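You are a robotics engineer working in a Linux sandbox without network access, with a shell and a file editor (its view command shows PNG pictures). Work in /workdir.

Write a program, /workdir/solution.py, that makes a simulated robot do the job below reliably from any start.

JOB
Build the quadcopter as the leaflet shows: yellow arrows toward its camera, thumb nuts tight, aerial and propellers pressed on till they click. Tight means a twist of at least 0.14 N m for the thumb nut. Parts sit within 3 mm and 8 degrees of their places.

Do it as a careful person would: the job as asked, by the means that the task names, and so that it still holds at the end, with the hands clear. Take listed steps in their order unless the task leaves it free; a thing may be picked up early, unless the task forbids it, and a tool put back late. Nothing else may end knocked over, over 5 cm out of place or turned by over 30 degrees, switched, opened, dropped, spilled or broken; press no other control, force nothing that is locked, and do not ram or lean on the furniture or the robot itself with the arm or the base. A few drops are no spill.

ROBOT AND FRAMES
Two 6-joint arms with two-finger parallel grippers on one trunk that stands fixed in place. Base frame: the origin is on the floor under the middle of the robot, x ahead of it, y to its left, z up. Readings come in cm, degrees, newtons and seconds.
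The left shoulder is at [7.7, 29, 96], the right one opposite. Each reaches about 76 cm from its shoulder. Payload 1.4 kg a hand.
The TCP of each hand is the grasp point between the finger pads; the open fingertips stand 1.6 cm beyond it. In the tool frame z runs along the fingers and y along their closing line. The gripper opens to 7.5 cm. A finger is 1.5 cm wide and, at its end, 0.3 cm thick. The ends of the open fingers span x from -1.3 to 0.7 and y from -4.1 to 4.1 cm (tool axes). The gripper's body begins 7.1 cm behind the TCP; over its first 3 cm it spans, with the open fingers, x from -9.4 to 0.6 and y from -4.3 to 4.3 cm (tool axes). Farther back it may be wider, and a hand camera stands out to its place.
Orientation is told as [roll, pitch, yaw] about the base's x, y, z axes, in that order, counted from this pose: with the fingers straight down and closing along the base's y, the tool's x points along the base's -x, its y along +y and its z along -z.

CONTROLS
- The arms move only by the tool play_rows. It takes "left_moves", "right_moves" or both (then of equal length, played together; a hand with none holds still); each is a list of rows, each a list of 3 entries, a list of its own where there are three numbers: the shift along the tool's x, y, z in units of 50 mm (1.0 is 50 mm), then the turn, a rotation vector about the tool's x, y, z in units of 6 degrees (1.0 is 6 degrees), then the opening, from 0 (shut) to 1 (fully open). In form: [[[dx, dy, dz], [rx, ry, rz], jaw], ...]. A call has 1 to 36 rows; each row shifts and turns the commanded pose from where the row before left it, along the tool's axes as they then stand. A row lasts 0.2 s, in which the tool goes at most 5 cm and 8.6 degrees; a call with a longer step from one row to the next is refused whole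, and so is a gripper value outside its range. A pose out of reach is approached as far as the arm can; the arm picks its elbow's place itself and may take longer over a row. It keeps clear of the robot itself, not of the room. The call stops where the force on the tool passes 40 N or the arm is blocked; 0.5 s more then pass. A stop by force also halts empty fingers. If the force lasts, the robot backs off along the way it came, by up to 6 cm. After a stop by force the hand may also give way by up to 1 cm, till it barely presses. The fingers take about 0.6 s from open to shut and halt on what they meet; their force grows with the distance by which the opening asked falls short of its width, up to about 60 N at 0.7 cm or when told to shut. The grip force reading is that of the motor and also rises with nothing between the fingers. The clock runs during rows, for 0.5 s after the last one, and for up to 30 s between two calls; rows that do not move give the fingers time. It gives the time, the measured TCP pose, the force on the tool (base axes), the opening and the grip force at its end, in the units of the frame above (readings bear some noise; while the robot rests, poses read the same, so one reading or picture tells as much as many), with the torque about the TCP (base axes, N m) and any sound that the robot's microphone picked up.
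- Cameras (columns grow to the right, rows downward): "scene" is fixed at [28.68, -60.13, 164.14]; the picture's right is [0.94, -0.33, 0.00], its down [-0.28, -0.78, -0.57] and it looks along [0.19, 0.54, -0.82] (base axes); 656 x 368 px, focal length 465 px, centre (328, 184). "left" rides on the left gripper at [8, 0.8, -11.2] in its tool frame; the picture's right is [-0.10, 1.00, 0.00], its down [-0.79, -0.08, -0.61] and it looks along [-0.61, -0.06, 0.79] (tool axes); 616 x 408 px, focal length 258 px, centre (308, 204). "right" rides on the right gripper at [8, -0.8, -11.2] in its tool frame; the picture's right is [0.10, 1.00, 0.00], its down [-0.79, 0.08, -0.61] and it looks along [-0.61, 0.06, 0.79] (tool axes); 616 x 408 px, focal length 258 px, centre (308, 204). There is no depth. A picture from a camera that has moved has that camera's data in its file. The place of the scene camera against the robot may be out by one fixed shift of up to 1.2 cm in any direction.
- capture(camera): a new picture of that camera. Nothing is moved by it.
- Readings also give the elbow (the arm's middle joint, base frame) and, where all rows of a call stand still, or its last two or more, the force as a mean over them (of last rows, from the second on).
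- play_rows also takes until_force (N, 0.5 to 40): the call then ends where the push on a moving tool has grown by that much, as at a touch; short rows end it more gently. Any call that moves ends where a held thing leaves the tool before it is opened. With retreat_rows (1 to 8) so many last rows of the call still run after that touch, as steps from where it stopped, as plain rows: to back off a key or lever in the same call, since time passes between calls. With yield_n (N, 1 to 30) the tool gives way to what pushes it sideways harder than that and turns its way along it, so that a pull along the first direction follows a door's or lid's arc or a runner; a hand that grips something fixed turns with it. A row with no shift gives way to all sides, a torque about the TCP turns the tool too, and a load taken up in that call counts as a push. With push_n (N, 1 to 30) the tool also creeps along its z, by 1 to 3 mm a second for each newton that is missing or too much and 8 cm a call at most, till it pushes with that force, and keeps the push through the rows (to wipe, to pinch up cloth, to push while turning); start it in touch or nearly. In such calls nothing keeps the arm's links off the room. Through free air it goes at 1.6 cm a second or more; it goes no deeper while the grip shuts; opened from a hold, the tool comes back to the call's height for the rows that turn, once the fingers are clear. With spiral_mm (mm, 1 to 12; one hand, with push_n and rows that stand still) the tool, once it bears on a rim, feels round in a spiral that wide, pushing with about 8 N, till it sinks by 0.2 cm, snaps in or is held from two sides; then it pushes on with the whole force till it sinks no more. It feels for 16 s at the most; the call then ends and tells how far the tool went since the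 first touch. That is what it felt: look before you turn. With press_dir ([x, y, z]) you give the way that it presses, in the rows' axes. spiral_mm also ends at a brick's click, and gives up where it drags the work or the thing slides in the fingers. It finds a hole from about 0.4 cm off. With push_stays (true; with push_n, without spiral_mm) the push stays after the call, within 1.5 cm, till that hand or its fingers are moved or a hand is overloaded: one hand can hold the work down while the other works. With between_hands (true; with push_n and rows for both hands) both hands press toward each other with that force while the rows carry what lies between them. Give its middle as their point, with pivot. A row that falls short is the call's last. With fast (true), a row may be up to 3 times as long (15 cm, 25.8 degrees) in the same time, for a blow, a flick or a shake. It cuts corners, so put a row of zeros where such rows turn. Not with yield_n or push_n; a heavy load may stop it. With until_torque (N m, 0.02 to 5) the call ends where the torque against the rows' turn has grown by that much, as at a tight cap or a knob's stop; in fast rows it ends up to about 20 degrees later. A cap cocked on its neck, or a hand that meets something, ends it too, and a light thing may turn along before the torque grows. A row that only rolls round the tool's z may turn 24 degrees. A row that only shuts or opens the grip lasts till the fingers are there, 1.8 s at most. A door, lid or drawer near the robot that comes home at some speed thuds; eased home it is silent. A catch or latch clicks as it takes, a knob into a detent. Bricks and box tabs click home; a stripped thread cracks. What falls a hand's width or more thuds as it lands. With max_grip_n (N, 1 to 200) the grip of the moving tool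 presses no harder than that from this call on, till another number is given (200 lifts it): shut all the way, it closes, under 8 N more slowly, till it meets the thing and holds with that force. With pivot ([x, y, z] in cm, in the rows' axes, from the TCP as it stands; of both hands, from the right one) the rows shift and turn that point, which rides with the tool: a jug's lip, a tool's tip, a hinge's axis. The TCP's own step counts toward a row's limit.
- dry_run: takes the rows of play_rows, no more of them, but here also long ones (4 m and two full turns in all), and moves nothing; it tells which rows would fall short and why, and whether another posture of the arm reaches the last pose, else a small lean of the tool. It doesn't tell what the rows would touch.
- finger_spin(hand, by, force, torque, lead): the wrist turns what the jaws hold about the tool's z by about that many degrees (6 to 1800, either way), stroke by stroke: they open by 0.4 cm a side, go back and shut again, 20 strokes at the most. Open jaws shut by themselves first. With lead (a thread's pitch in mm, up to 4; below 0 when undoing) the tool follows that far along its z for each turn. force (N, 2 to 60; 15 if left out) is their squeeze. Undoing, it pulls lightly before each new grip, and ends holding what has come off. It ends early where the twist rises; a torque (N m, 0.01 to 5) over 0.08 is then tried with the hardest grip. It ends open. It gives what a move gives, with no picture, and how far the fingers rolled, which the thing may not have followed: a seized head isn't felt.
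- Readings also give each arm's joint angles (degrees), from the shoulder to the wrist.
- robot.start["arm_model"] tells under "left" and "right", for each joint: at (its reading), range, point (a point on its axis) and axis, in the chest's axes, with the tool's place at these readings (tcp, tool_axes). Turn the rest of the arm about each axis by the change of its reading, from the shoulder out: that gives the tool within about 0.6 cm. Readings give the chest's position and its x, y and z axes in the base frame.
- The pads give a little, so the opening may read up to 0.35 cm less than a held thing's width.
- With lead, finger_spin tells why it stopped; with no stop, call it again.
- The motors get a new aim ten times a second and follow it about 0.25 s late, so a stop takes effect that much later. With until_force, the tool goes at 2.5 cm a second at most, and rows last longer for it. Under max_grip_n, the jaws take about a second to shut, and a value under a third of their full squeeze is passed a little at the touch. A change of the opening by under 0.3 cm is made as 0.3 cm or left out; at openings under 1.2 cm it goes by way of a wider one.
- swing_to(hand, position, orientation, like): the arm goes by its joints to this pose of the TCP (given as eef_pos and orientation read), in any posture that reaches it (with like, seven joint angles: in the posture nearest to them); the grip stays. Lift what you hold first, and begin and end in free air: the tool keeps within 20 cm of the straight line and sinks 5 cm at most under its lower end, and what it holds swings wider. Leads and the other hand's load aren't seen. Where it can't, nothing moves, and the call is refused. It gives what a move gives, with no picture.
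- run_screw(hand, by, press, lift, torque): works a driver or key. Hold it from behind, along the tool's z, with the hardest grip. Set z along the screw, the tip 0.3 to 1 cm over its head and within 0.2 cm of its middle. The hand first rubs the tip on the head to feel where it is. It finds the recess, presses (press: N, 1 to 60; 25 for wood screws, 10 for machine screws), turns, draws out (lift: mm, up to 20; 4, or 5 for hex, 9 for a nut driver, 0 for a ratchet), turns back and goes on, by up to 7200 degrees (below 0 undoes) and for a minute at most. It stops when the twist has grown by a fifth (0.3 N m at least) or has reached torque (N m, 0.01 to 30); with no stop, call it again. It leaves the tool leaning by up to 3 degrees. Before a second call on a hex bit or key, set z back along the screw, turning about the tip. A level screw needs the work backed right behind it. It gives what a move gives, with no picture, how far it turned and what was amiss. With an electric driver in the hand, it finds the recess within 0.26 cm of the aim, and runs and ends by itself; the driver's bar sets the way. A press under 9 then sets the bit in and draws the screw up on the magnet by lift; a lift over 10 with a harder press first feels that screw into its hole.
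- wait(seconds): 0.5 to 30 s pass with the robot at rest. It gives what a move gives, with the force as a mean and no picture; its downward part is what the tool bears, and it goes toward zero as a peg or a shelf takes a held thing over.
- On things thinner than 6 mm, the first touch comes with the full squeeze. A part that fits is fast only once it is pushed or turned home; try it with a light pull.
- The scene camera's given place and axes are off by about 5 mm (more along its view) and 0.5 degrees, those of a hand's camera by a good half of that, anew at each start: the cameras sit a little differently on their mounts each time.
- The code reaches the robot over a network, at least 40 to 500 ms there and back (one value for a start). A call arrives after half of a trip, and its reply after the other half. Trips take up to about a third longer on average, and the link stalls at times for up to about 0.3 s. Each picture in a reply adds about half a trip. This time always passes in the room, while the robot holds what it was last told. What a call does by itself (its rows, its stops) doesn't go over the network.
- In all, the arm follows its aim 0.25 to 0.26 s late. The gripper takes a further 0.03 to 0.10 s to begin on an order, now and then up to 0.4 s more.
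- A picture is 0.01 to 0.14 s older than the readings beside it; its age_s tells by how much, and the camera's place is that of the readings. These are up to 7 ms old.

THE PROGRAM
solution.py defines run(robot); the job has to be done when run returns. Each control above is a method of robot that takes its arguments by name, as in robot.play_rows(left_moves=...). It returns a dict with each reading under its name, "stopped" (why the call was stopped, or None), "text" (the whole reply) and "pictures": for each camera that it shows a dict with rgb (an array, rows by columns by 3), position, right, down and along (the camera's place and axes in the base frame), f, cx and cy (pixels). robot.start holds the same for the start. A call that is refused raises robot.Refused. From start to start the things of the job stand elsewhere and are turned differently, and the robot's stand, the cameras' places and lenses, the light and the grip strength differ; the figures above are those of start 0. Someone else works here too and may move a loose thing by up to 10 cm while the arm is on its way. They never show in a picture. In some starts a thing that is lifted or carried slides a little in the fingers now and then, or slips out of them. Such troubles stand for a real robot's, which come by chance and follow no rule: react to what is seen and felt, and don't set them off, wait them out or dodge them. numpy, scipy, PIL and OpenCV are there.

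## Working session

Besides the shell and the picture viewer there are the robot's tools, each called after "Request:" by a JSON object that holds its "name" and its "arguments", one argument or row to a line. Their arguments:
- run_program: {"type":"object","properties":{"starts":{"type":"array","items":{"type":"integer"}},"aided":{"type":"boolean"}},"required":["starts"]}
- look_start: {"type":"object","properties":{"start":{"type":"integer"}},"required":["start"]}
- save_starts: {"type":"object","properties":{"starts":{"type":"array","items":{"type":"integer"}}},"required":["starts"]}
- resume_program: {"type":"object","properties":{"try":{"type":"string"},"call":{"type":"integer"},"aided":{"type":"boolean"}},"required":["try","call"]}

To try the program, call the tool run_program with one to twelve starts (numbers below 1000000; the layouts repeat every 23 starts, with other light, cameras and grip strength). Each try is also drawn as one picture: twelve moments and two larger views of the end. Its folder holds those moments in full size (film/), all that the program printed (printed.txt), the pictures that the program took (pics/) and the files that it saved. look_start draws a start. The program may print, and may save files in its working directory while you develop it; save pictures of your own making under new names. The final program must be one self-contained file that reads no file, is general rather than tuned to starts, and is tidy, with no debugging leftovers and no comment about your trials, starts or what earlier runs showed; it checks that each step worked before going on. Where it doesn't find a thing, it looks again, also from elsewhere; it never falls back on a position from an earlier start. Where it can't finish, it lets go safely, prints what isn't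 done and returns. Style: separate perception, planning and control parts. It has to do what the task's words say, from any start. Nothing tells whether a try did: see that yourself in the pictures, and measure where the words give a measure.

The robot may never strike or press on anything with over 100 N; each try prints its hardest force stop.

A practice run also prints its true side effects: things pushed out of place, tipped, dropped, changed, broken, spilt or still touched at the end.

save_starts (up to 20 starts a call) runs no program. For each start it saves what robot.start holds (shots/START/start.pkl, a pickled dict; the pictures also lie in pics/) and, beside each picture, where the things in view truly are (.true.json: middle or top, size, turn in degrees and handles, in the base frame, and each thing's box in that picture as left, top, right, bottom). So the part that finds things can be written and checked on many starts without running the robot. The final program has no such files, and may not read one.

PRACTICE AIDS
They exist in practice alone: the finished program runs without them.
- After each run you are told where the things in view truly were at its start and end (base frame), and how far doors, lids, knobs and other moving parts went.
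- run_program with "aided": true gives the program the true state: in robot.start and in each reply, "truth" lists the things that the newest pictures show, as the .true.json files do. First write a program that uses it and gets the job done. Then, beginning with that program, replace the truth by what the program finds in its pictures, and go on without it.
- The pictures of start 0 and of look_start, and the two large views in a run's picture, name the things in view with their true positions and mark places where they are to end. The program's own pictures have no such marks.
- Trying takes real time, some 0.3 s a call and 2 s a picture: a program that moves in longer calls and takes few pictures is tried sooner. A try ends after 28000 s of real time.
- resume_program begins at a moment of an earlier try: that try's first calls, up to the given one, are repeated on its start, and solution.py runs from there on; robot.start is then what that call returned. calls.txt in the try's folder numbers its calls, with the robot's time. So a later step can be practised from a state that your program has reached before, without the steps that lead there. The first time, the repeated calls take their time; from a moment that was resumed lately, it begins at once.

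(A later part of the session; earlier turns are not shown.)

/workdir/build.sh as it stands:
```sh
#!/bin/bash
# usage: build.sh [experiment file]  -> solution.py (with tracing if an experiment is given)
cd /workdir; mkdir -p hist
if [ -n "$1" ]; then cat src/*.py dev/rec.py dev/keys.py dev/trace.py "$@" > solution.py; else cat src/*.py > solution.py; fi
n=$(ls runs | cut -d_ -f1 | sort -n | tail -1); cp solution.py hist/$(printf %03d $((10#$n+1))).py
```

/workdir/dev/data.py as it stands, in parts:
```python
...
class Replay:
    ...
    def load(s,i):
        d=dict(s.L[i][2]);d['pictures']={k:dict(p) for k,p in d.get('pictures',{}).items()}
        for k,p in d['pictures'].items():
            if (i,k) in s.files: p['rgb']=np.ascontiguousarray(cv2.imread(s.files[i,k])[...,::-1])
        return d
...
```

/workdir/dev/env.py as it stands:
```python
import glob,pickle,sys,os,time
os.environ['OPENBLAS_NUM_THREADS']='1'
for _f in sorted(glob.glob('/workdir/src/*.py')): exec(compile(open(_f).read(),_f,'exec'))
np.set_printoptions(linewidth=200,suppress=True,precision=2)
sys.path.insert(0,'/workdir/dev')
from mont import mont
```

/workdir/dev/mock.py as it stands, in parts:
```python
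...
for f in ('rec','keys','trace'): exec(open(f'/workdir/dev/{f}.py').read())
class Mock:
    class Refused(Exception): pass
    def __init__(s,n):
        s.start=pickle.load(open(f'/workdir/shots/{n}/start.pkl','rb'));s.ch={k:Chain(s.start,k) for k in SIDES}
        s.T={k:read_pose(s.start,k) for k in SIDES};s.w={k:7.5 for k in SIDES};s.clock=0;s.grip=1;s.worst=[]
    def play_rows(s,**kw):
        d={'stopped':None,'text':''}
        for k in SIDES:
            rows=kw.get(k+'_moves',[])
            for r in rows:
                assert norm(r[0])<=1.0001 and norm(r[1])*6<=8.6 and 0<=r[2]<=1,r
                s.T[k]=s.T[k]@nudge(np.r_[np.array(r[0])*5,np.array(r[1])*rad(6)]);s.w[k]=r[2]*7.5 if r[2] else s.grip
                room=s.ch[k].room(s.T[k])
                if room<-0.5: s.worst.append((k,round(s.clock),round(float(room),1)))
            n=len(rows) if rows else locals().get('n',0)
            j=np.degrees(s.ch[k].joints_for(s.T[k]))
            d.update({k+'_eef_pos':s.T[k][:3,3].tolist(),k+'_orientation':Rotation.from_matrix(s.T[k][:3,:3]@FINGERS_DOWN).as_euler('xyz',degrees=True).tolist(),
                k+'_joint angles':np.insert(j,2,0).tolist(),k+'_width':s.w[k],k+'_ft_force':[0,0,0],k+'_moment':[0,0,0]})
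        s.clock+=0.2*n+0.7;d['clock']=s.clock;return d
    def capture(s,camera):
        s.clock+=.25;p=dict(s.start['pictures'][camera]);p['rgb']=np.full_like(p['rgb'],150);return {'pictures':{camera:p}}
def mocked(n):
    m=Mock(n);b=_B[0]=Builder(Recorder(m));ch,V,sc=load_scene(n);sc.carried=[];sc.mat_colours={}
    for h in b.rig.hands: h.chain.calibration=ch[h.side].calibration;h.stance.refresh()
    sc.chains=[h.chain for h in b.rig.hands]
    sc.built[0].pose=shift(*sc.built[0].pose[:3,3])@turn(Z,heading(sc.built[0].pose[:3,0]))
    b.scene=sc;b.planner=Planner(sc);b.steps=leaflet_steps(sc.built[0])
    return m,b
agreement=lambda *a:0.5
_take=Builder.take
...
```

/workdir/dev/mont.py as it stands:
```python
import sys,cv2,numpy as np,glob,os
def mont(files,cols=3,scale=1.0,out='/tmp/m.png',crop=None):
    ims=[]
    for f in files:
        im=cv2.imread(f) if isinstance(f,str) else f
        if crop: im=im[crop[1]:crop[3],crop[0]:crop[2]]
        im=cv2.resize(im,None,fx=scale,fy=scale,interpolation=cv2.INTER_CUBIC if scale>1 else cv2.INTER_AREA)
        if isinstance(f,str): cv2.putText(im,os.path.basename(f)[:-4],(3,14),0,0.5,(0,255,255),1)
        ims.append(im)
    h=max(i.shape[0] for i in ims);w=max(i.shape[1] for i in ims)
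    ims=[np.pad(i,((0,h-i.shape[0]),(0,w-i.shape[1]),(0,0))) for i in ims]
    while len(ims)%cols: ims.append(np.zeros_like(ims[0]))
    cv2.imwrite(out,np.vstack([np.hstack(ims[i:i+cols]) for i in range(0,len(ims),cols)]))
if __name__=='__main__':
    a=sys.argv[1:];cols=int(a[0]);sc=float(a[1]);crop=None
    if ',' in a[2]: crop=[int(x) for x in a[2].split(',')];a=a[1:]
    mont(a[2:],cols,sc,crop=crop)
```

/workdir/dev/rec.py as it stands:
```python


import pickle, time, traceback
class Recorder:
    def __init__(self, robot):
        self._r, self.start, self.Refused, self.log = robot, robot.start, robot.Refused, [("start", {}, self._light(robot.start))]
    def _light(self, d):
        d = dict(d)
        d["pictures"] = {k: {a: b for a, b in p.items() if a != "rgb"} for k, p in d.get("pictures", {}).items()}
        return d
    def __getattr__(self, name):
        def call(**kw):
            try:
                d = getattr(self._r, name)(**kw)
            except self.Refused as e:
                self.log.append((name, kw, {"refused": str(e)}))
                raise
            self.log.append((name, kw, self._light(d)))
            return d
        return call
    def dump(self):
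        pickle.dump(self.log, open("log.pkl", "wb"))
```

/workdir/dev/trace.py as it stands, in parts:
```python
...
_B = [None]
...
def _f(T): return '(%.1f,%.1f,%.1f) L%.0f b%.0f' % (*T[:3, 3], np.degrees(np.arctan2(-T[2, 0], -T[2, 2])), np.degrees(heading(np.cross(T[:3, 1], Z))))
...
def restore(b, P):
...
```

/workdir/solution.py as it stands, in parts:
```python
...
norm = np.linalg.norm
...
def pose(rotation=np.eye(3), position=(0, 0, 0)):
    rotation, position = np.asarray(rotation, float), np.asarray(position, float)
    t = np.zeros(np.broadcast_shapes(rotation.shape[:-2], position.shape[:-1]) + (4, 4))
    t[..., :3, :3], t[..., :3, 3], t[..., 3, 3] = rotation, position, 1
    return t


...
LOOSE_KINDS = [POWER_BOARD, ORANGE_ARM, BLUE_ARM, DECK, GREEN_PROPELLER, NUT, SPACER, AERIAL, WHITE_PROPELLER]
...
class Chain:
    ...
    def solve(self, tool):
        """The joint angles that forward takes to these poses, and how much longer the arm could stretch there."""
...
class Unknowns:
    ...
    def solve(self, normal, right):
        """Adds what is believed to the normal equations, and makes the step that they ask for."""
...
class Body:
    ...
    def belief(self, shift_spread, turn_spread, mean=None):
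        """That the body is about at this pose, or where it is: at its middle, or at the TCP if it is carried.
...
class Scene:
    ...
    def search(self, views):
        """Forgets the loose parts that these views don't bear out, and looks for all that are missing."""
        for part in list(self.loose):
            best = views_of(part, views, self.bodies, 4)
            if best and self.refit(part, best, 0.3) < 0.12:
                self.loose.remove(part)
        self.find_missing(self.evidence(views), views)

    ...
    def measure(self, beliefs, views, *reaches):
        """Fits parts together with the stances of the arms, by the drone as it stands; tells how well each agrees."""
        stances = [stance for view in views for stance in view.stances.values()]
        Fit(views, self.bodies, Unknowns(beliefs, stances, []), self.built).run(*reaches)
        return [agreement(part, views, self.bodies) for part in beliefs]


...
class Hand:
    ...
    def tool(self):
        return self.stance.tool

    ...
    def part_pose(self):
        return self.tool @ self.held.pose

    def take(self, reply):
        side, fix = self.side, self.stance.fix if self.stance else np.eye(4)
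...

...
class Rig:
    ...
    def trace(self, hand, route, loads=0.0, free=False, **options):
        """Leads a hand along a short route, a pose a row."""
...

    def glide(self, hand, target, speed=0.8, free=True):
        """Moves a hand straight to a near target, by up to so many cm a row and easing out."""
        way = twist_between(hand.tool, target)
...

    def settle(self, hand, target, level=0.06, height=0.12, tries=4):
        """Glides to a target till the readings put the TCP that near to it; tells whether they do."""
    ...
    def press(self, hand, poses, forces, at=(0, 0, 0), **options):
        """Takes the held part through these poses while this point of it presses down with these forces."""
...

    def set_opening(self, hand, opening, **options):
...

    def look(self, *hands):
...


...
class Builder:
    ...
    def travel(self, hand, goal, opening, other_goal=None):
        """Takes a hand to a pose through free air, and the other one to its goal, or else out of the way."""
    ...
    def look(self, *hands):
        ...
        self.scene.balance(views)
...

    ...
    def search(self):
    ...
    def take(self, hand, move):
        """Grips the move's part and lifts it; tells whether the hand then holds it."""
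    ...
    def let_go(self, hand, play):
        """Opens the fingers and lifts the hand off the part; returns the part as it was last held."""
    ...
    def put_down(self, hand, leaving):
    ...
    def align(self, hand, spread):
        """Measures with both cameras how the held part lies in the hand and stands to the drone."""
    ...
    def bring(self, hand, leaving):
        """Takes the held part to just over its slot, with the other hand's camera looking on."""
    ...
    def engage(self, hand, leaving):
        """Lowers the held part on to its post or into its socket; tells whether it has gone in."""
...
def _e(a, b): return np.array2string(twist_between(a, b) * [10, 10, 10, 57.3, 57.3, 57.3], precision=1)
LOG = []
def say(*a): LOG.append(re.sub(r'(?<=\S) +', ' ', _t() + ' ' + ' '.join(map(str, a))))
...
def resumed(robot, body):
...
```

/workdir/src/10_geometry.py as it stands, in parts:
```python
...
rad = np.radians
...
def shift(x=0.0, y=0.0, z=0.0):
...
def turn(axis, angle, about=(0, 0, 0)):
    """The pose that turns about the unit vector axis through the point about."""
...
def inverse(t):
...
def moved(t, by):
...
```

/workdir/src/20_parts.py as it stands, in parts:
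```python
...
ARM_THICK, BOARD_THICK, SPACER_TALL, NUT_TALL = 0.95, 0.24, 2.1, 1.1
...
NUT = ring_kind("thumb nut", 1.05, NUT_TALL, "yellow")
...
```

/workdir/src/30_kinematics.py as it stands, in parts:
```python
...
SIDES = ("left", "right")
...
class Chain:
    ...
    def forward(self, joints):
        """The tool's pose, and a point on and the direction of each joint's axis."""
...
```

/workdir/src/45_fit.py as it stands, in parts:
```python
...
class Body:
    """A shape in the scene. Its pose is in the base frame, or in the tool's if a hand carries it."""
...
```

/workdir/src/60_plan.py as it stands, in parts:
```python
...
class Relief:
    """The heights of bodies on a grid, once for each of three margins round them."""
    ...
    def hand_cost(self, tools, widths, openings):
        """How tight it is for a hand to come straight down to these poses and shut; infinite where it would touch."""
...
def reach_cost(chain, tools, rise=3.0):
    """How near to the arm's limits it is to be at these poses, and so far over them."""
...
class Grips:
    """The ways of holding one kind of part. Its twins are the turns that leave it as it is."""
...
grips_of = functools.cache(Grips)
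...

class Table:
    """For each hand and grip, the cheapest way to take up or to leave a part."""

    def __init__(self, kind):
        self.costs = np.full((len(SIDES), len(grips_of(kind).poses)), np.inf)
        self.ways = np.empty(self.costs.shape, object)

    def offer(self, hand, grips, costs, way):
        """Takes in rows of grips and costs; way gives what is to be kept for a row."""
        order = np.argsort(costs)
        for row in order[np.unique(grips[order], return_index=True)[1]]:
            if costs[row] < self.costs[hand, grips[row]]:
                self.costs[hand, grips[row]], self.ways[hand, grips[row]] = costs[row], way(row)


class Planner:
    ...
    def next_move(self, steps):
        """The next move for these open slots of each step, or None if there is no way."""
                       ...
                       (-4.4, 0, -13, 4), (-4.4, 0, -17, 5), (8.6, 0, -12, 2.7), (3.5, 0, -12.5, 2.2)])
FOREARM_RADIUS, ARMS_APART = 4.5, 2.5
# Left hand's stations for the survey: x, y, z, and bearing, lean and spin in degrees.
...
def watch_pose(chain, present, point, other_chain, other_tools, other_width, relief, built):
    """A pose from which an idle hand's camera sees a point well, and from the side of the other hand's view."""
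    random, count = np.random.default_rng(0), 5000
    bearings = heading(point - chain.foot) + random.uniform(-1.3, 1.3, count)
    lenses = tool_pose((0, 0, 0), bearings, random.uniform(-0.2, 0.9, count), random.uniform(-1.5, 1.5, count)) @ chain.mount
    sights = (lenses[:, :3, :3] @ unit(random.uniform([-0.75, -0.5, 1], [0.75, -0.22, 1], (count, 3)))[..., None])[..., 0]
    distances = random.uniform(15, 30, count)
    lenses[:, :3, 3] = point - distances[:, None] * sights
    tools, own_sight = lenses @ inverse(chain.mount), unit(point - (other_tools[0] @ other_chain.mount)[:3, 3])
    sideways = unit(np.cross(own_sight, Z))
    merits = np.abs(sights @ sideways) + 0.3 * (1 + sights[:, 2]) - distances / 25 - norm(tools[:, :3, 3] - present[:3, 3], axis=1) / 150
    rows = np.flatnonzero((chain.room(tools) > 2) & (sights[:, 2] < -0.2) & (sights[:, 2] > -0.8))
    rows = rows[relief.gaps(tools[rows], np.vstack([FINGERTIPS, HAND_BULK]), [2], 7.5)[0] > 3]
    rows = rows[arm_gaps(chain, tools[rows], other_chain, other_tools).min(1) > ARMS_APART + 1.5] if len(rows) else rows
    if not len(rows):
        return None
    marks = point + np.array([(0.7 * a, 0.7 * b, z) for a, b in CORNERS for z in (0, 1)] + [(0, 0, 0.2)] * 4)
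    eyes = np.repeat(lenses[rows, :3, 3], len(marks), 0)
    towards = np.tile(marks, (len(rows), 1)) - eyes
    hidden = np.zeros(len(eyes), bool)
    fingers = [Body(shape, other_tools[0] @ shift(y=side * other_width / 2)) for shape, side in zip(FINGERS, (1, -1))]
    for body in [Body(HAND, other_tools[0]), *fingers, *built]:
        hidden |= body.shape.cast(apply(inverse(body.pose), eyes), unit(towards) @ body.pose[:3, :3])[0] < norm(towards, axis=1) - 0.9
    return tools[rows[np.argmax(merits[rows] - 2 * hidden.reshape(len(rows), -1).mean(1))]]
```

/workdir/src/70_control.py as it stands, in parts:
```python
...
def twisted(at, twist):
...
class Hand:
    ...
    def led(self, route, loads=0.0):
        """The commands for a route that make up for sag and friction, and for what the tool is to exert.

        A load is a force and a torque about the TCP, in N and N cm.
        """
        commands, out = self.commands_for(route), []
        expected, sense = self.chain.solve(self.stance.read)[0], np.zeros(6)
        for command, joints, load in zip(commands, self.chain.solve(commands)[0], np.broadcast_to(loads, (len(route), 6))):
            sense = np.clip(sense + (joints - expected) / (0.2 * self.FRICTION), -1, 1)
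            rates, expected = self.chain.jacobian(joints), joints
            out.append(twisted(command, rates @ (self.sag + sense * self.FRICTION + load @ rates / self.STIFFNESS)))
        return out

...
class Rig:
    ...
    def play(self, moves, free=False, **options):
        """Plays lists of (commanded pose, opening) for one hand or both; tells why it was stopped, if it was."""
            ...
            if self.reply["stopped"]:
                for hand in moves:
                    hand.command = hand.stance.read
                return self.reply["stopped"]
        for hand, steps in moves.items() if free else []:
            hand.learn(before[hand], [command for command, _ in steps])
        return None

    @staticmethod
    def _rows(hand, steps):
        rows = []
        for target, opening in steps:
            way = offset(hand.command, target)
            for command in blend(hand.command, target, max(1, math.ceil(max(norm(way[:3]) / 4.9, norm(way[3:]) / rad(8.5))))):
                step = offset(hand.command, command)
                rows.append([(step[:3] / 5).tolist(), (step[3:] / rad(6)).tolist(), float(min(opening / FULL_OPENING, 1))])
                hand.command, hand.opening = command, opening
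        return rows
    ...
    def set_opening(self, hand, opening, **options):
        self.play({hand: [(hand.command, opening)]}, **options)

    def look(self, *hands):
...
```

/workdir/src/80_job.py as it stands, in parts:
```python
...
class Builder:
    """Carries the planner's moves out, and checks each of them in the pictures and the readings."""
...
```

View /tmp/m.png

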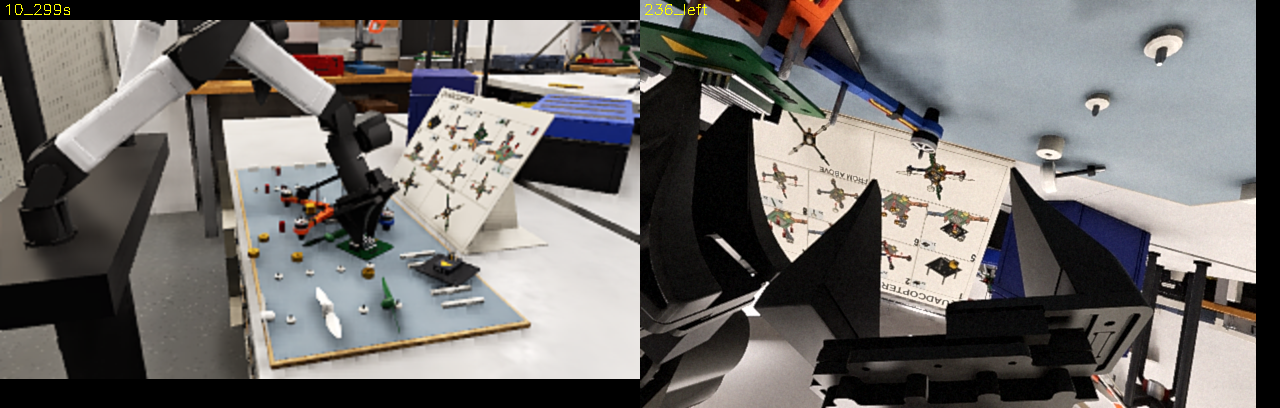

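```bash
cd /workdir && grep -B4 "taken False" runs/012_start*/trace.txt | grep -e refit -e taken | cut -c6-140; sed -n '/ 717.7 #426 MOVE/,/SEARCHED/p' runs/012_start1/trace.txt | cut -c1-170;  python3 dev/show.py 012_1 390 428 430 435 444 488
```

```text
012_start0/trace.txt: 178.3 #106 taken False w 3.28/1.56 
012_start1/trace.txt- 164.1 #85 refit orange motor arm 0.38 [ 0.1 -0.2 -0.1 -0.2 0.1 -0. ]
012_start1/trace.txt: 172.3 #90 taken False w 3.31/1.56 
012_start1/trace.txt- 261.0 #143 refit blue motor arm 0.53 [-0.3 -0.3 -0.5 0. 0.1 0. ]
012_start1/trace.txt: 269.3 #148 taken False w 3.28/1.56 
012_start1/trace.txt: 289.1 #158 taken False w 3.25/1.56 
012_start1/trace.txt- 389.7 #218 refit orange motor arm 0.12 [-0.9 -3.4 0.5 -1.7 -1. -0. ]
012_start1/trace.txt- 395.8 #220 refit orange motor arm 0.44 [-12. 6.4 -0.1 0.7 0.2 9.7]
012_start1/trace.txt: 395.8 #220 taken False w 3.31/1.56 
012_start1/trace.txt- 662.0 #390 refit controller deck 0.10 [ 9. -0.7 2.6 -0.5 -2.3 -1.9]
012_start1/trace.txt: 662.0 #390 taken False w 3.19/1.52 
012_start2/trace.txt- 119.0 #66 refit blue motor arm 0.39 [-0.3 1.1 1.1 0.3 -0.2 -0.1]
012_start2/trace.txt: 125.4 #70 taken False w 3.28/1.56 
 717.7 #426 MOVE controller deck right (74.0,-36.6,78.3) L50 b-3 -> (39.5,23.5,78.4) L55 b92 spot cost 11.9
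 726.1 #427 travel right True [ 0.8 0.8 2. 0. -0.2 -0.1] other (60.0,24.0,92.2) L-0 b-120
 726.1 #428 refit controller deck 0.20 [ 1.1 -2.2 0. -0.2 -1.6 -1.3]
 728.5 #429 glide [ -0.5 -2.4 -16.5 -0.2 -1.4 -1.2] miss [-0.1 -0. 1.8 -0.1 0.1 0.1] F [ 6.9 -0.6 -1.1] 
 728.5 #430 refit controller deck 0.17 [-1.4 -0. 1.3 0.8 0. 1.7]
 730.5 #431 glide [-1.5 -1.1 -2.4 0.9 -0.1 1.7] miss [-0.8 0.6 -0.2 0. 0.1 0. ] F [13. -1.9 -2.1] 
 732.3 #432 glide [ 0.8 -0.6 -12.8 -0. -0.1 -0. ] miss [ 0.9 -0. -0.9 0. 0.1 0. ] F [-7.8 0.4 2.3] 
 735.4 #434 glide [ 0. 0. 30. -0. 0. -0.] miss [-4.1 0.8 -7.4 0.2 0.9 0.1] F [ 0. 0.3 -2.2] 
 735.4 #435 taken True w 1.36/1.52 [ 2.9 0.5 -3.5 0.4 3.4 0.8]
 738.8 #436 !! stopped in row 9 (right hand): the held thing left the tool; the commanded pose is now the measured one
 738.8 #436 travel right False [ 300. -537.6 44. -16. 13.2 -85.3] other (54.6,32.7,93.6) L8 b-75
 757.4 #439 glide [-300. 537.6 -69. 16. -13.2 85.3] miss [ 5.3 -0.2 -2.4 -0. -0. -1. ] F [-3.7 -4.1 1.2] 
 758.7 #440 glide [-5.3 0.2 -2.1 0. 0. 1. ] miss [ 0.8 0.9 0.3 0.2 -0. -0.1] F [ 2.6 1.9 -0.2] 
 763.1 #443 glide [ 0. 0. 30. 0. 0. -0.] miss [ 0.4 0.1 -1.3 0.1 -0. 0.1] F [-0.5 -1.2 -1.4] 
 763.1 #444 refit controller deck 0.01 [ 3.3 4.6 1.4 2.5 2.8 -4.2]
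 768.3 #445 travel left True [-1.6 -0.2 1.9 -0.1 0.2 -0.2] other (54.0,-24.0,91.6) L14 b-0
 771.9 #448 travel left True [ 3.6 -0.3 3. -0. -0.3 -0.2] other (41.9,-24.0,87.7) L-11 b-1
 776.0 #451 travel left True [ 0.4 -0.5 -1.8 -0.2 0.4 -0.1] other (36.2,0.1,91.1) L14 b-0
 782.1 #454 travel left True [ 1. 0.4 2.6 0.1 0.2 -0.3] other (48.2,-0.1,91.5) L-0 b119
 787.6 #457 travel left True [-0.8 1.4 0.5 -0.2 0.2 -0.3] other (54.1,-8.3,91.3) L-0 b119
 791.8 #460 travel left True [-0.5 0.3 3.6 -0.1 -0.1 -0.1] other (59.9,-24.2,91.4) L-0 b119
 795.7 #463 travel left True [-0.8 2.4 0.9 0. 0.3 0. ] other (59.7,-40.1,91.0) L21 b71
 799.2 #466 travel left True [-0.5 3.1 -1.6 -0.1 0.2 -0.1] other (53.6,-48.1,87.7) L10 b74
 803.3 #469 travel left True [-0.6 2.9 -1.2 0. 0.5 -0.1] other (47.8,-48.2,87.4) L-0 b89
 809.6 #472 travel left True [-2.3 1.7 3.5 0.1 -0. -0. ] other (35.7,-48.0,87.7) L29 b30
 815.1 #475 travel left True [-1.6 -0.3 2.9 -0.1 -0.1 0.1] other (41.8,-32.1,87.8) L11 b-75
 820.0 #478 travel left True [-0.6 -1.4 2.1 0. -0. -0.1] other (60.0,-32.3,91.7) L30 b-31
 820.0 #480 SEARCHED; missing []
```

```bash
cd /workdir && python3 - <<'E'
import pickle
for s,cs in ((0,[103,104,105]),(1,[87,88,89,145,146,155,156,164,165]),(2,[67,68,69])):
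    L=pickle.load(open(f'runs/012_start{s}/log.pkl','rb'))
    for i in cs:
        n,kw,d=L[i];k=[x for x in kw if x.endswith('moves')]
        if k: sd=k[0].split('_')[0];print(s,i,d['clock'],len(kw[k[0]]),[round(r[2]*7.5,2) for r in kw[k[0]]][-1],max(abs(x) for r in kw[k[0]] for x in r[0]+r[1]),d[sd+'_width'],d[sd+'_gripper_force'],d['stopped'])
E
```

```text
0 103 174.5 2 3.26 0.10437486251248777 3.31 0.1 None
0 104 175.6 1 0.0 0.0 2.27 59.8 None
0 105 176.7 1 3.26 0.0 3.28 0.0 None
1 87 167.8 2 3.26 0.1505950481090412 3.31 0.1 None
1 88 169.1 1 0.0 0.0 2.32 55.1 None
1 89 170.4 1 3.26 0.0 3.31 0.0 None
1 145 264.8 2 3.26 0.05515580086340217 3.31 0.0 None
1 146 266.1 1 0.0 0.0 2.38 55.0 None
1 155 284.5 2 3.26 0.134939883336414 3.28 0.1 None
1 156 285.9 1 0.0 0.0 2.15 55.3 None
1 164 299.3 2 3.26 0.04964084100371731 3.25 0.1 None
1 165 300.6 1 0.0 0.0 1.51 55.4 None
2 67 121.1 5 3.26 0.08181423579849252 3.31 0.1 None
2 68 122.3 1 0.0 0.0 2.27 55.8 None
2 69 123.6 1 3.26 0.0 3.28 0.0 None
```

View /tmp/m.png

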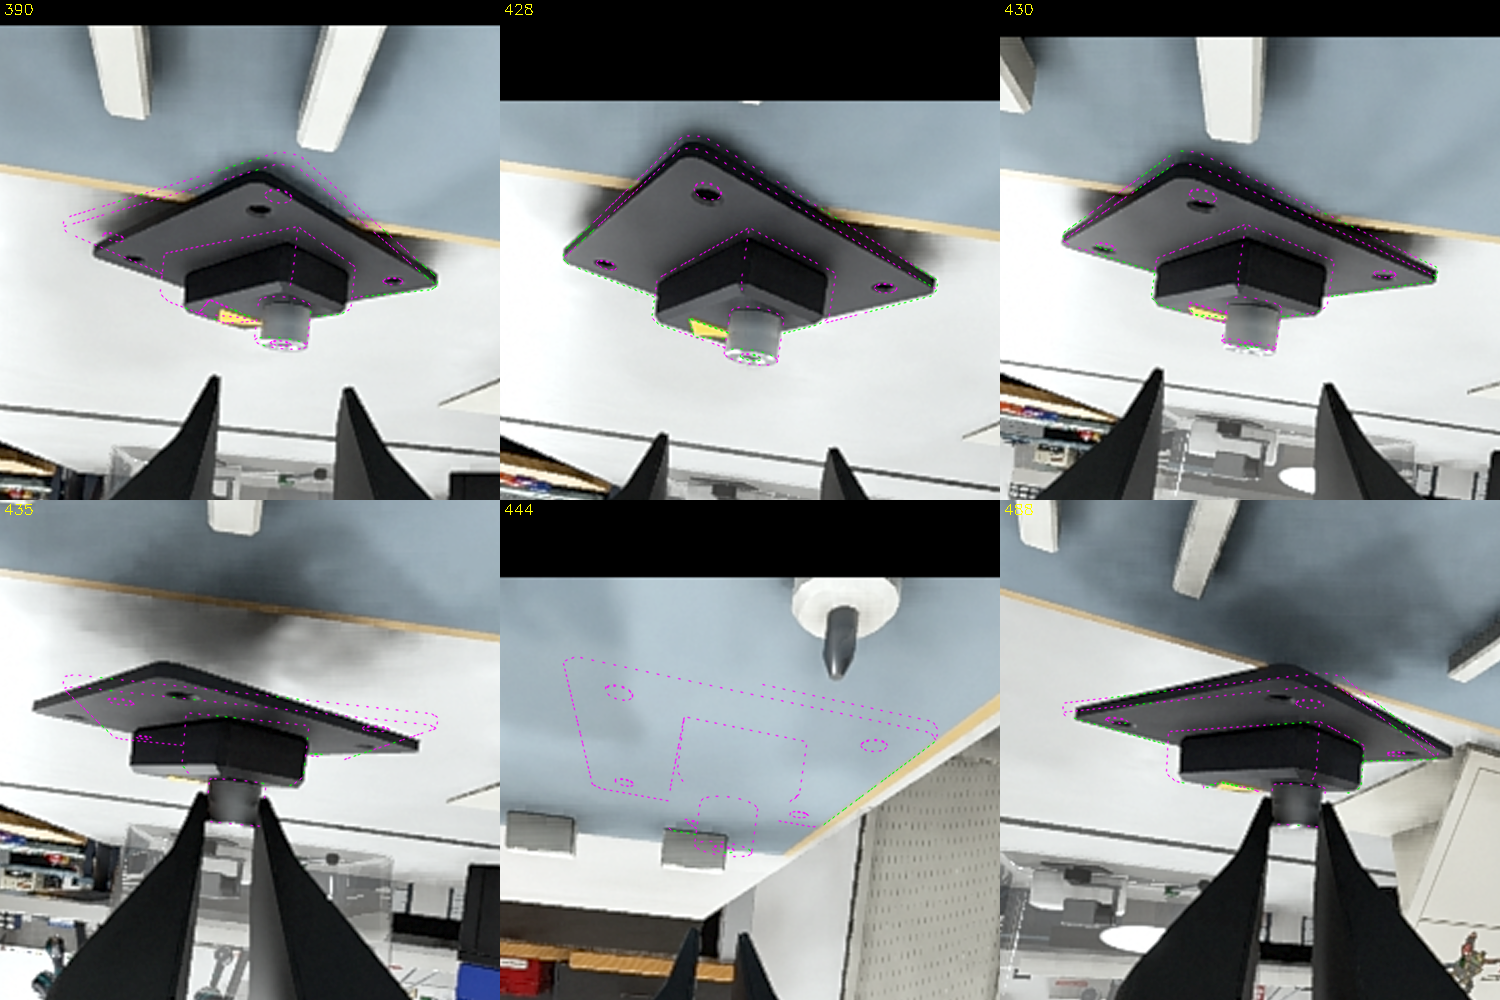

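```bash
cd /workdir && python3 - <<'E'
import re
s=open('src/70_control.py').read()
s=s.replace("""            out.append(twisted(command, rates @ (self.sag + sense * self.FRICTION + load @ rates / self.STIFFNESS)))
""","""            ahead = joints + self.sag + sense * self.FRICTION + load @ rates / self.STIFFNESS
            out.append(self.chain.forward(ahead)[0] @ inverse(self.chain.forward(joints)[0]) @ command)
""")
s=s.replace("""        self.play({hand: [(hand.command, opening)]}, **options)
""","""        self.play({hand: [(hand.command, opening)] * (1 if opening else 4)}, **options)
""")
open('src/70_control.py','w').write(s)
s=open('src/60_plan.py').read()
s=s.replace("FOREARM_RADIUS, ARMS_APART = 4.5, 2.5","FOREARM_RADIUS, ARMS_APART = 4.5, 4.0")
s=s.replace(".min(1) > ARMS_APART + 1.5]",".min(1) > ARMS_APART + 3]")
s=s.replace("""    @staticmethod
    def _best(kind""",'''    def stroke(self, nut):
        """The hand that can make the longest clockwise sweep round a nut on its post, and its poses on the way."""
        grips, relief = grips_of(NUT), Relief([*(body for body in self.scene.built if body is not nut), *self.scene.loose])
        upright = grips.poses[np.abs(grips.poses[:, 2, 2] + 0.8) < 0.21][:, None]
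        bearings = np.arange(0, -2 * np.pi, -STROKE_STEP)
        tools = shift(*nut.middle - NUT_TALL / 2 * Z) @ turn(Z, bearings) @ upright[upright[:, 0, 2, 2] < 0]
        flat, sweeps = tools.reshape(-1, 4, 4), []
        widths = np.full(len(flat), grips.widths[0])
        room = relief.hand_cost(flat, widths, widths + 2 * Grips.LEAST_PLAY) + 1.5 * (flat[:, 2, 3] - flat[:, 2, 3].min())
        for side, chain in zip(SIDES, self.scene.chains):
            costs = (room + reach_cost(chain, flat, 1.5)).reshape(tools.shape[:2])
            totals = np.zeros(costs.shape)
            for length in range(1, len(bearings) // 3):
                totals += np.roll(costs, 1 - length, 1)
                grip, first = np.unravel_index(totals.argmin(), totals.shape)
                merit = np.log(length) - 0.25 * totals[grip, first] / length
                sweeps.append((merit, side, np.roll(tools[grip], -first, 0)[:length]))
        return max(sweeps, key=lambda sweep: sweep[0])[1:]

    @staticmethod
    def _best(kind''')
s=s.replace("""

class Table:""","""STROKE_STEP = rad(7.5)


class Table:""",1)
open('src/60_plan.py','w').write(s)
E
sed -n '/^Move = /,/^class Table/p' src/60_plan.py
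cat > dev/point.py <<'E'
# point.py run_start call -> prints the POINT line for a resumed experiment
import sys,pickle,base64
r,s=sys.argv[1].split('_');P=pickle.load(open(f'/workdir/runs/{r}_start{s}/points.pkl','rb'))
if len(sys.argv)<3: print(list(P));sys.exit()
print('POINT = %r'%base64.b64encode(pickle.dumps(P[int(sys.argv[2])])).decode())
E
python3 dev/point.py 012_1; python3 dev/point.py 012_1 521 > /tmp/pt.py; tail -3 runs/012_start1/calls.txt | cut -c1-200
cat > /tmp/s.py <<'E'
exec(open('/workdir/dev/env.py').read());exec(open('/workdir/dev/data.py').read())
for f in ('rec','keys','trace'): exec(open(f'/workdir/dev/{f}.py').read())
P=pickle.load(open('/workdir/runs/012_start1/points.pkl','rb'))[521]
r=types.SimpleNamespace(start=P['start'],log=[0]);b=_B[0]=Builder(r);restore(b,P)
for slot in b.steps[4]:
    for dz in (0.9,0.45,0.1):
        nut=Body(NUT.shape,moved(slot.goal,dz*Z),kind=NUT);t=time.time()
        side,T=b.planner.stroke(nut);print(slot.name,dz,side,(len(T)-1)*7.5,_f(T[0]),_f(T[-1]),'%.1fs'%(time.time()-t))
E
python3 /tmp/s.py
```

```text
Move = collections.namedtuple("Move", "side grip width taking leaving cost")
STROKE_STEP = rad(7.5)


class Table:
[55, 81, 90, 109, 139, 148, 158, 175, 202, 218, 220, 243, 258, 282, 307, 335, 361, 388, 390, 444, 496, 521]
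519 892.2 s play_rows
520 892.6 s capture
521 893.2 s capture
front left thumb nut 0.9 right 105.0 (52.0,-7.2,82.8) L50 b105 (50.6,-6.1,82.8) L50 b0 0.1s
front left thumb nut 0.45 right 105.0 (52.0,-7.3,82.6) L50 b105 (50.5,-6.1,82.6) L50 b0 0.0s
front left thumb nut 0.1 right 105.0 (51.9,-6.7,82.6) L25 b113 (51.0,-6.2,82.6) L25 b8 0.0s
front right thumb nut 0.9 left 105.0 (50.6,-0.3,82.8) L50 b8 (51.8,0.9,82.8) L50 b-97 0.0s
front right thumb nut 0.45 left 105.0 (50.5,-0.1,82.6) L50 b0 (52.0,1.0,82.6) L50 b-105 0.0s
front right thumb nut 0.1 left 97.5 (50.8,-0.0,82.5) L35 b-7 (51.9,0.7,82.5) L35 b-105 0.0s
rear right thumb nut 0.9 right 75.0 (57.5,-1.2,83.1) L45 b83 (56.6,-0.3,83.1) L45 b8 0.0s
rear right thumb nut 0.45 left 60.0 (56.7,0.5,82.6) L50 b-30 (57.7,1.1,82.6) L50 b-90 0.0s
rear right thumb nut 0.1 left 45.0 (56.8,0.7,82.2) L50 b-45 (57.7,1.1,82.2) L50 b-90 0.0s
rear left thumb nut 0.9 right 67.5 (57.7,-7.3,83.0) L50 b90 (56.6,-6.6,83.0) L50 b23 0.0s
rear left thumb nut 0.45 right 60.0 (57.7,-7.3,82.6) L50 b90 (56.7,-6.7,82.6) L50 b30 0.0s
rear left thumb nut 0.1 right 45.0 (57.7,-7.3,82.2) L50 b90 (56.8,-7.0,82.2) L50 b45 0.0s
```

```bash
cd /workdir && sed -i 's/upright = grips.poses\[np.abs(grips.poses\[:, 2, 2\] + 0.8) < 0.21\]\[:, None\]/upright = grips.poses[grips.poses[:, 2, 2] < -0.5][:, None]/; s/ @ upright\[upright\[:, 0, 2, 2\] < 0\]/ @ upright/' src/60_plan.py && cat > dev/x_nut.py <<'E'
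def truth(b, name):
    out = []
    for n, kw, d in b.rig.robot.log[-3:]:
        out += [t for t in d.get("truth", []) if name in t["name"] and t["centre"][2] > 78.5 and t not in out]
    return out
def get(b, slots):
    for _ in range(8):
        if any(map(b.scene.missing, LOOSE_KINDS)): b.search()
        move = b.planner.next_move([slots])
        hand = b.rig.hands[SIDES.index(move.side)]
        if b.take(hand, move):
            if move.leaving.slot: return hand, move
            b.put_down(hand, move.leaving)
def x_nut(b):
    rig = b.rig
    hand, move = get(b, b.steps[4][:1])
    L = move.leaving
    b.bring(hand, L)
    mouth = moved(L.pose, L.slot.entry * Z)
    b.align(hand, 0.25)
    rig.glide(hand, moved(mouth, 0.5 * Z) @ inverse(hand.held.pose))
    b.align(hand, 0.1)
    rig.settle(hand, moved(mouth, 0.3 * Z) @ inverse(hand.held.pose), 0.07, 0.15, 3)
    rig.press(hand, moved(mouth, np.array([0.1, 0, 0, 0, 0])[:, None] * Z), [0, 0, 1, 2, 3])
    b.align(hand, 0.1); say("TRUTH", truth(b, "nut"), "part", _e(L.pose, hand.part_pose))
    rig.press(hand, mouth @ turn(Z, -rad(np.arange(0, 31, 6.0))), 3)
    b.align(hand, 0.1); say("TRUTH", truth(b, "nut"), "part", _e(L.pose, hand.part_pose))
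    nut = b.let_go(hand, 0.3); b.scene.built.append(nut)
    nut.pose = moved(L.pose, (nut.pose[2, 3] - L.pose[2, 3]) * Z)
    still, forces, last = 0, [12] * 3 + [20, 30, 45, 60, 60], 9
    for k in range(26):
        b.scene.measure({nut: nut.belief((0.02, 0.02, 0.15), 0.5)}, b.look(*rig.hands), 6, 3)
        height = nut.pose[2, 3] - L.pose[2, 3]
        side, tools = b.planner.stroke(nut)
        say("STROKE", k, "height %.2f" % height, side, len(tools), _f(tools[0]), truth(b, "nut"))
        hand = rig.hands[SIDES.index(side)]
        if k == 0 or norm(hand.tool[:3, 3] - tools[0][:3, 3]) > 6: b.travel(hand, moved(tools[0], 1.8 * Z), 2.7)
        else: rig.glide(hand, moved(tools[0], 1.8 * Z))
        rig.glide(hand, tools[0], 0.6); rig.settle(hand, tools[0], 0.12, 0.13, 2)
        rig.set_opening(hand, 0, max_grip_n=forces[still])
        def report(what): say("    ", what, "w %.2f" % hand.stance.width, "grip", rig.reply[side + "_gripper_force"], "F", hand.force, "M", hand.moment, "Mtool %.3f" % (hand.moment @ hand.tool[:3, 2]),
                              "Mpost %.3f" % (hand.moment + np.cross(hand.tool[:3, 3] - nut.middle, hand.force) / 100)[2], "lag", np.degrees(hand.chain.solve(hand.command)[0] - hand.chain.solve(hand.stance.read)[0]))
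        report("shut")
        rig.trace(hand, [*tools[1:], tools[-1], tools[-1], tools[-1]]); report("turned"); say("      miss", _e(tools[-1], hand.tool))
        if abs(hand.moment @ hand.tool[:3, 2]) > 0.12 and height < 0.3 or height < 0.02: still += 1
        rig.set_opening(hand, 2.7, max_grip_n=200)
        rig.glide(hand, moved(hand.tool, 1.8 * Z))
        if still >= len(forces): break
    rig.glide(hand, moved(hand.tool, 3 * Z))
def x_push(b, slots):
    rig = b.rig
    hand, move = get(b, slots)
    L = move.leaving
    b.bring(hand, L)
    b.engage(hand, L)
    for force in (2, 5, 8, 11, 14, 18, 22, 26):
        at = moved(L.pose, (hand.part_pose[2, 3] - L.pose[2, 3]) * Z)
        rig.press(hand, [at] * 5, [force - 2, force - 1, force, force, force])
        say("     part", _e(L.pose, hand.part_pose), "room %.1f" % hand.chain.solve(hand.command)[1], np.degrees(hand.chain.solve(hand.command)[0]))
        if "click" in rig.reply["text"]: break
    rig.press(hand, [at] * 4, np.linspace(force, 0, 4))
    b.align(hand, 0.2)
    part = b.let_go(hand, 0.3); b.scene.built.append(part)
    b.scene.measure({part: part.belief(0.2, 3)}, b.look(*rig.hands), 10, 5, 3)
    say("PUSHED", _e(L.pose, part.pose), truth(b, L.slot.kind.name.split()[-1]))
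def run(robot):
    def body(b):
        for f in (x_nut, lambda b: x_push(b, b.steps[6][:1]), lambda b: x_push(b, b.steps[5])):
            try: f(b)
            except Exception:
                LOG.append(traceback.format_exc())
                if any(h.held for h in b.rig.hands): break
    resumed(robot, body)
E
./build.sh /tmp/pt.py dev/x_nut.py
cat > /tmp/m3.py <<'E'
# smoke test of a resumed experiment on the kinematic mock
import sys,pickle,glob,os,base64
os.environ['OPENBLAS_NUM_THREADS']='1'
os.chdir('/tmp');exec(open('/workdir/solution.py').read())
src=open('/workdir/dev/mock.py').read();exec(src[src.index('class Mock'):src.index('def mocked')])
m=Mock(int(sys.argv[1]));P=pickle.loads(base64.b64decode(POINT))
for k,h in zip(SIDES,P['hands']): m.T[k]=h[1]
_p=Mock.play_rows
Mock.play_rows=lambda s,**kw:_p(s,**kw)|{k+'_gripper_force':0 for k in SIDES}
exec(src[src.index('agreement=lambda'):])
run(m);print('\n'.join(l[:200] for l in LOG if len(sys.argv)>2 or 'MOVE' in l or 'Trace' in l or 'False' in l or 'STROKE' in l or 'PUSH' in l or 'Error' in l));print([l for l in LOG if 'Trace' in l]);print(m.clock,m.worst[:20])
E
python3 /tmp/m3.py 1
```

```text
 892.2 #0 MOVE thumb nut right (42.6,-21.8,77.3) L24 b112 -> (51.2,-6.6,82.5) L25 b45 front left thumb nut cost 2.3
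  30.8 #29 STROKE 0 height -0.45 left 1 (53.0,-6.1,81.4) L-60 b0 []
  54.5 #40 STROKE 1 height -0.45 left 1 (53.0,-6.1,81.4) L-60 b0 []
  65.6 #50 STROKE 2 height -0.45 left 1 (53.0,-6.1,81.4) L-60 b0 []
  76.5 #60 STROKE 3 height -0.45 left 1 (53.0,-6.1,81.4) L-60 b0 []
  87.4 #70 STROKE 4 height -0.45 left 1 (53.0,-6.1,81.4) L-60 b0 []
  98.3 #80 STROKE 5 height -0.45 left 1 (53.0,-6.1,81.4) L-60 b0 []
 109.2 #90 STROKE 6 height -0.45 left 1 (53.0,-6.1,81.4) L-60 b0 []
 120.1 #100 STROKE 7 height -0.45 left 1 (53.0,-6.1,81.4) L-60 b0 []
 132.7 #109 MOVE green propeller right (53.3,-18.6,77.3) L27 b-81 -> (37.4,-13.8,77.8) L-45 b143 spot cost 11.8
 162.5 #125 MOVE green propeller right (37.9,-14.5,77.1) L10 b53 -> (45.1,-12.7,81.3) L10 b45 front left green propeller cost 1.7
 206.3 #157 PUSHED [ 6. 2.2 -180.3 0.4 -0.9 -0.1] []
 206.3 #157 MOVE aerial left (67.9,33.6,77.8) L33 b-12 -> (55.9,-2.6,88.8) L-40 b90 aerial cost 6.3
 254.3 #191 PUSHED [ 6.6 -3.3 -526.3 -0.3 -0.6 -0. ] []
[]
254.84999999999982 [('left', 37, -2.5), ('left', 37, -3.0), ('left', 37, -3.6), ('left', 37, -4.3), ('left', 37, -5.3), ('left', 37, -6.3), ('left', 37, -7.3), ('left', 37, -8.2), ('left', 37, -9.2), ('left', 37, -10.1), ('left', 37, -11.0), ('left', 37, -11.8), ('left', 37, -12.7), ('left', 37, -13.5), ('left', 37, -14.3), ('left', 37, -15.1), ('left', 37, -15.9), ('left', 37, -16.6), ('left', 37, -17.3), ('left', 37, -18.0)]
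```

Request:
{"name": "resume_program", "arguments": {
  "try": "012_start1",
  "call": 521,
  "aided": true
}}

```text
start 1: the program ran to its end; ended at 1699 s after 387 calls; force stops 2, the hardest at 40 N; side effects: none; picture: runs/013_start1/film.png
truly, at the start (base frame, cm): motor arm middle [52.6, 21.0, 77.0], turned -3.0 degrees; motor arm middle [61.4, 10.3, 77.0], turned -147.0 degrees; motor arm middle [41.7, 35.0, 77.7], turned -97.0 degrees; motor arm middle [55.0, 32.3, 77.7], turned -90.0 degrees; power board middle [68.8, -10.4, 75.8], turned 34.0 degrees; spacer middle [47.4, 5.7, 76.1], turned -92.0 degrees; spacer middle [39.6, 23.7, 76.1], turned 89.0 degrees; spacer middle [46.1, -8.8, 76.1], turned 40.0 degrees; spacer middle [42.1, 8.9, 76.1], turned -160.0 degrees; controller deck middle [74.7, -37.7, 76.4], turned 48.0 degrees; thumb nut middle [40.6, -2.8, 75.6], turned -81.0 degrees; thumb nut middle [45.8, -14.7, 75.6], turned -83.0 degrees; thumb nut middle [45.4, -2.6, 75.6], turned 160.0 degrees; thumb nut middle [43.2, -21.1, 75.6], turned 19.0 degrees; satellite aerial middle [71.7, 33.2, 76.2], turned 9.0 degrees; propeller middle [39.5, -39.0, 76.6], turned -90.0 degrees
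truly, at the end (base frame, cm): motor arm middle [49.9, -8.6, 77.7], turned -134.0 degrees; motor arm middle [49.8, 2.6, 77.7], turned 136.0 degrees; motor arm middle [61.2, 2.6, 77.7], turned 44.0 degrees; motor arm middle [61.0, -8.6, 77.7], turned -46.0 degrees; power board middle [55.5, -3.0, 78.5], turned -91.0 degrees; spacer middle [52.6, 0.1, 79.1], turned 71.0 degrees; spacer middle [52.5, -5.9, 79.1], turned 135.0 degrees; controller deck middle [55.5, -2.9, 81.6], turned -90.0 degrees; thumb nut middle [40.6, -2.8, 75.6], turned -81.0 degrees; thumb nut middle [45.8, -14.7, 75.6], turned -83.0 degrees; thumb nut middle [45.4, -2.6, 75.6], turned 160.0 degrees; thumb nut middle [52.5, -5.9, 81.1], turned -116.0 degrees; satellite aerial middle [56.7, -2.9, 85.5], turned 105.0 degrees; propeller middle [46.4, -12.2, 80.7], turned 45.0 degrees; propeller middle [53.4, -29.7, 75.8], turned -16.0 degrees; propeller middle [60.3, -42.2, 75.8], turned 64.0 degrees
```

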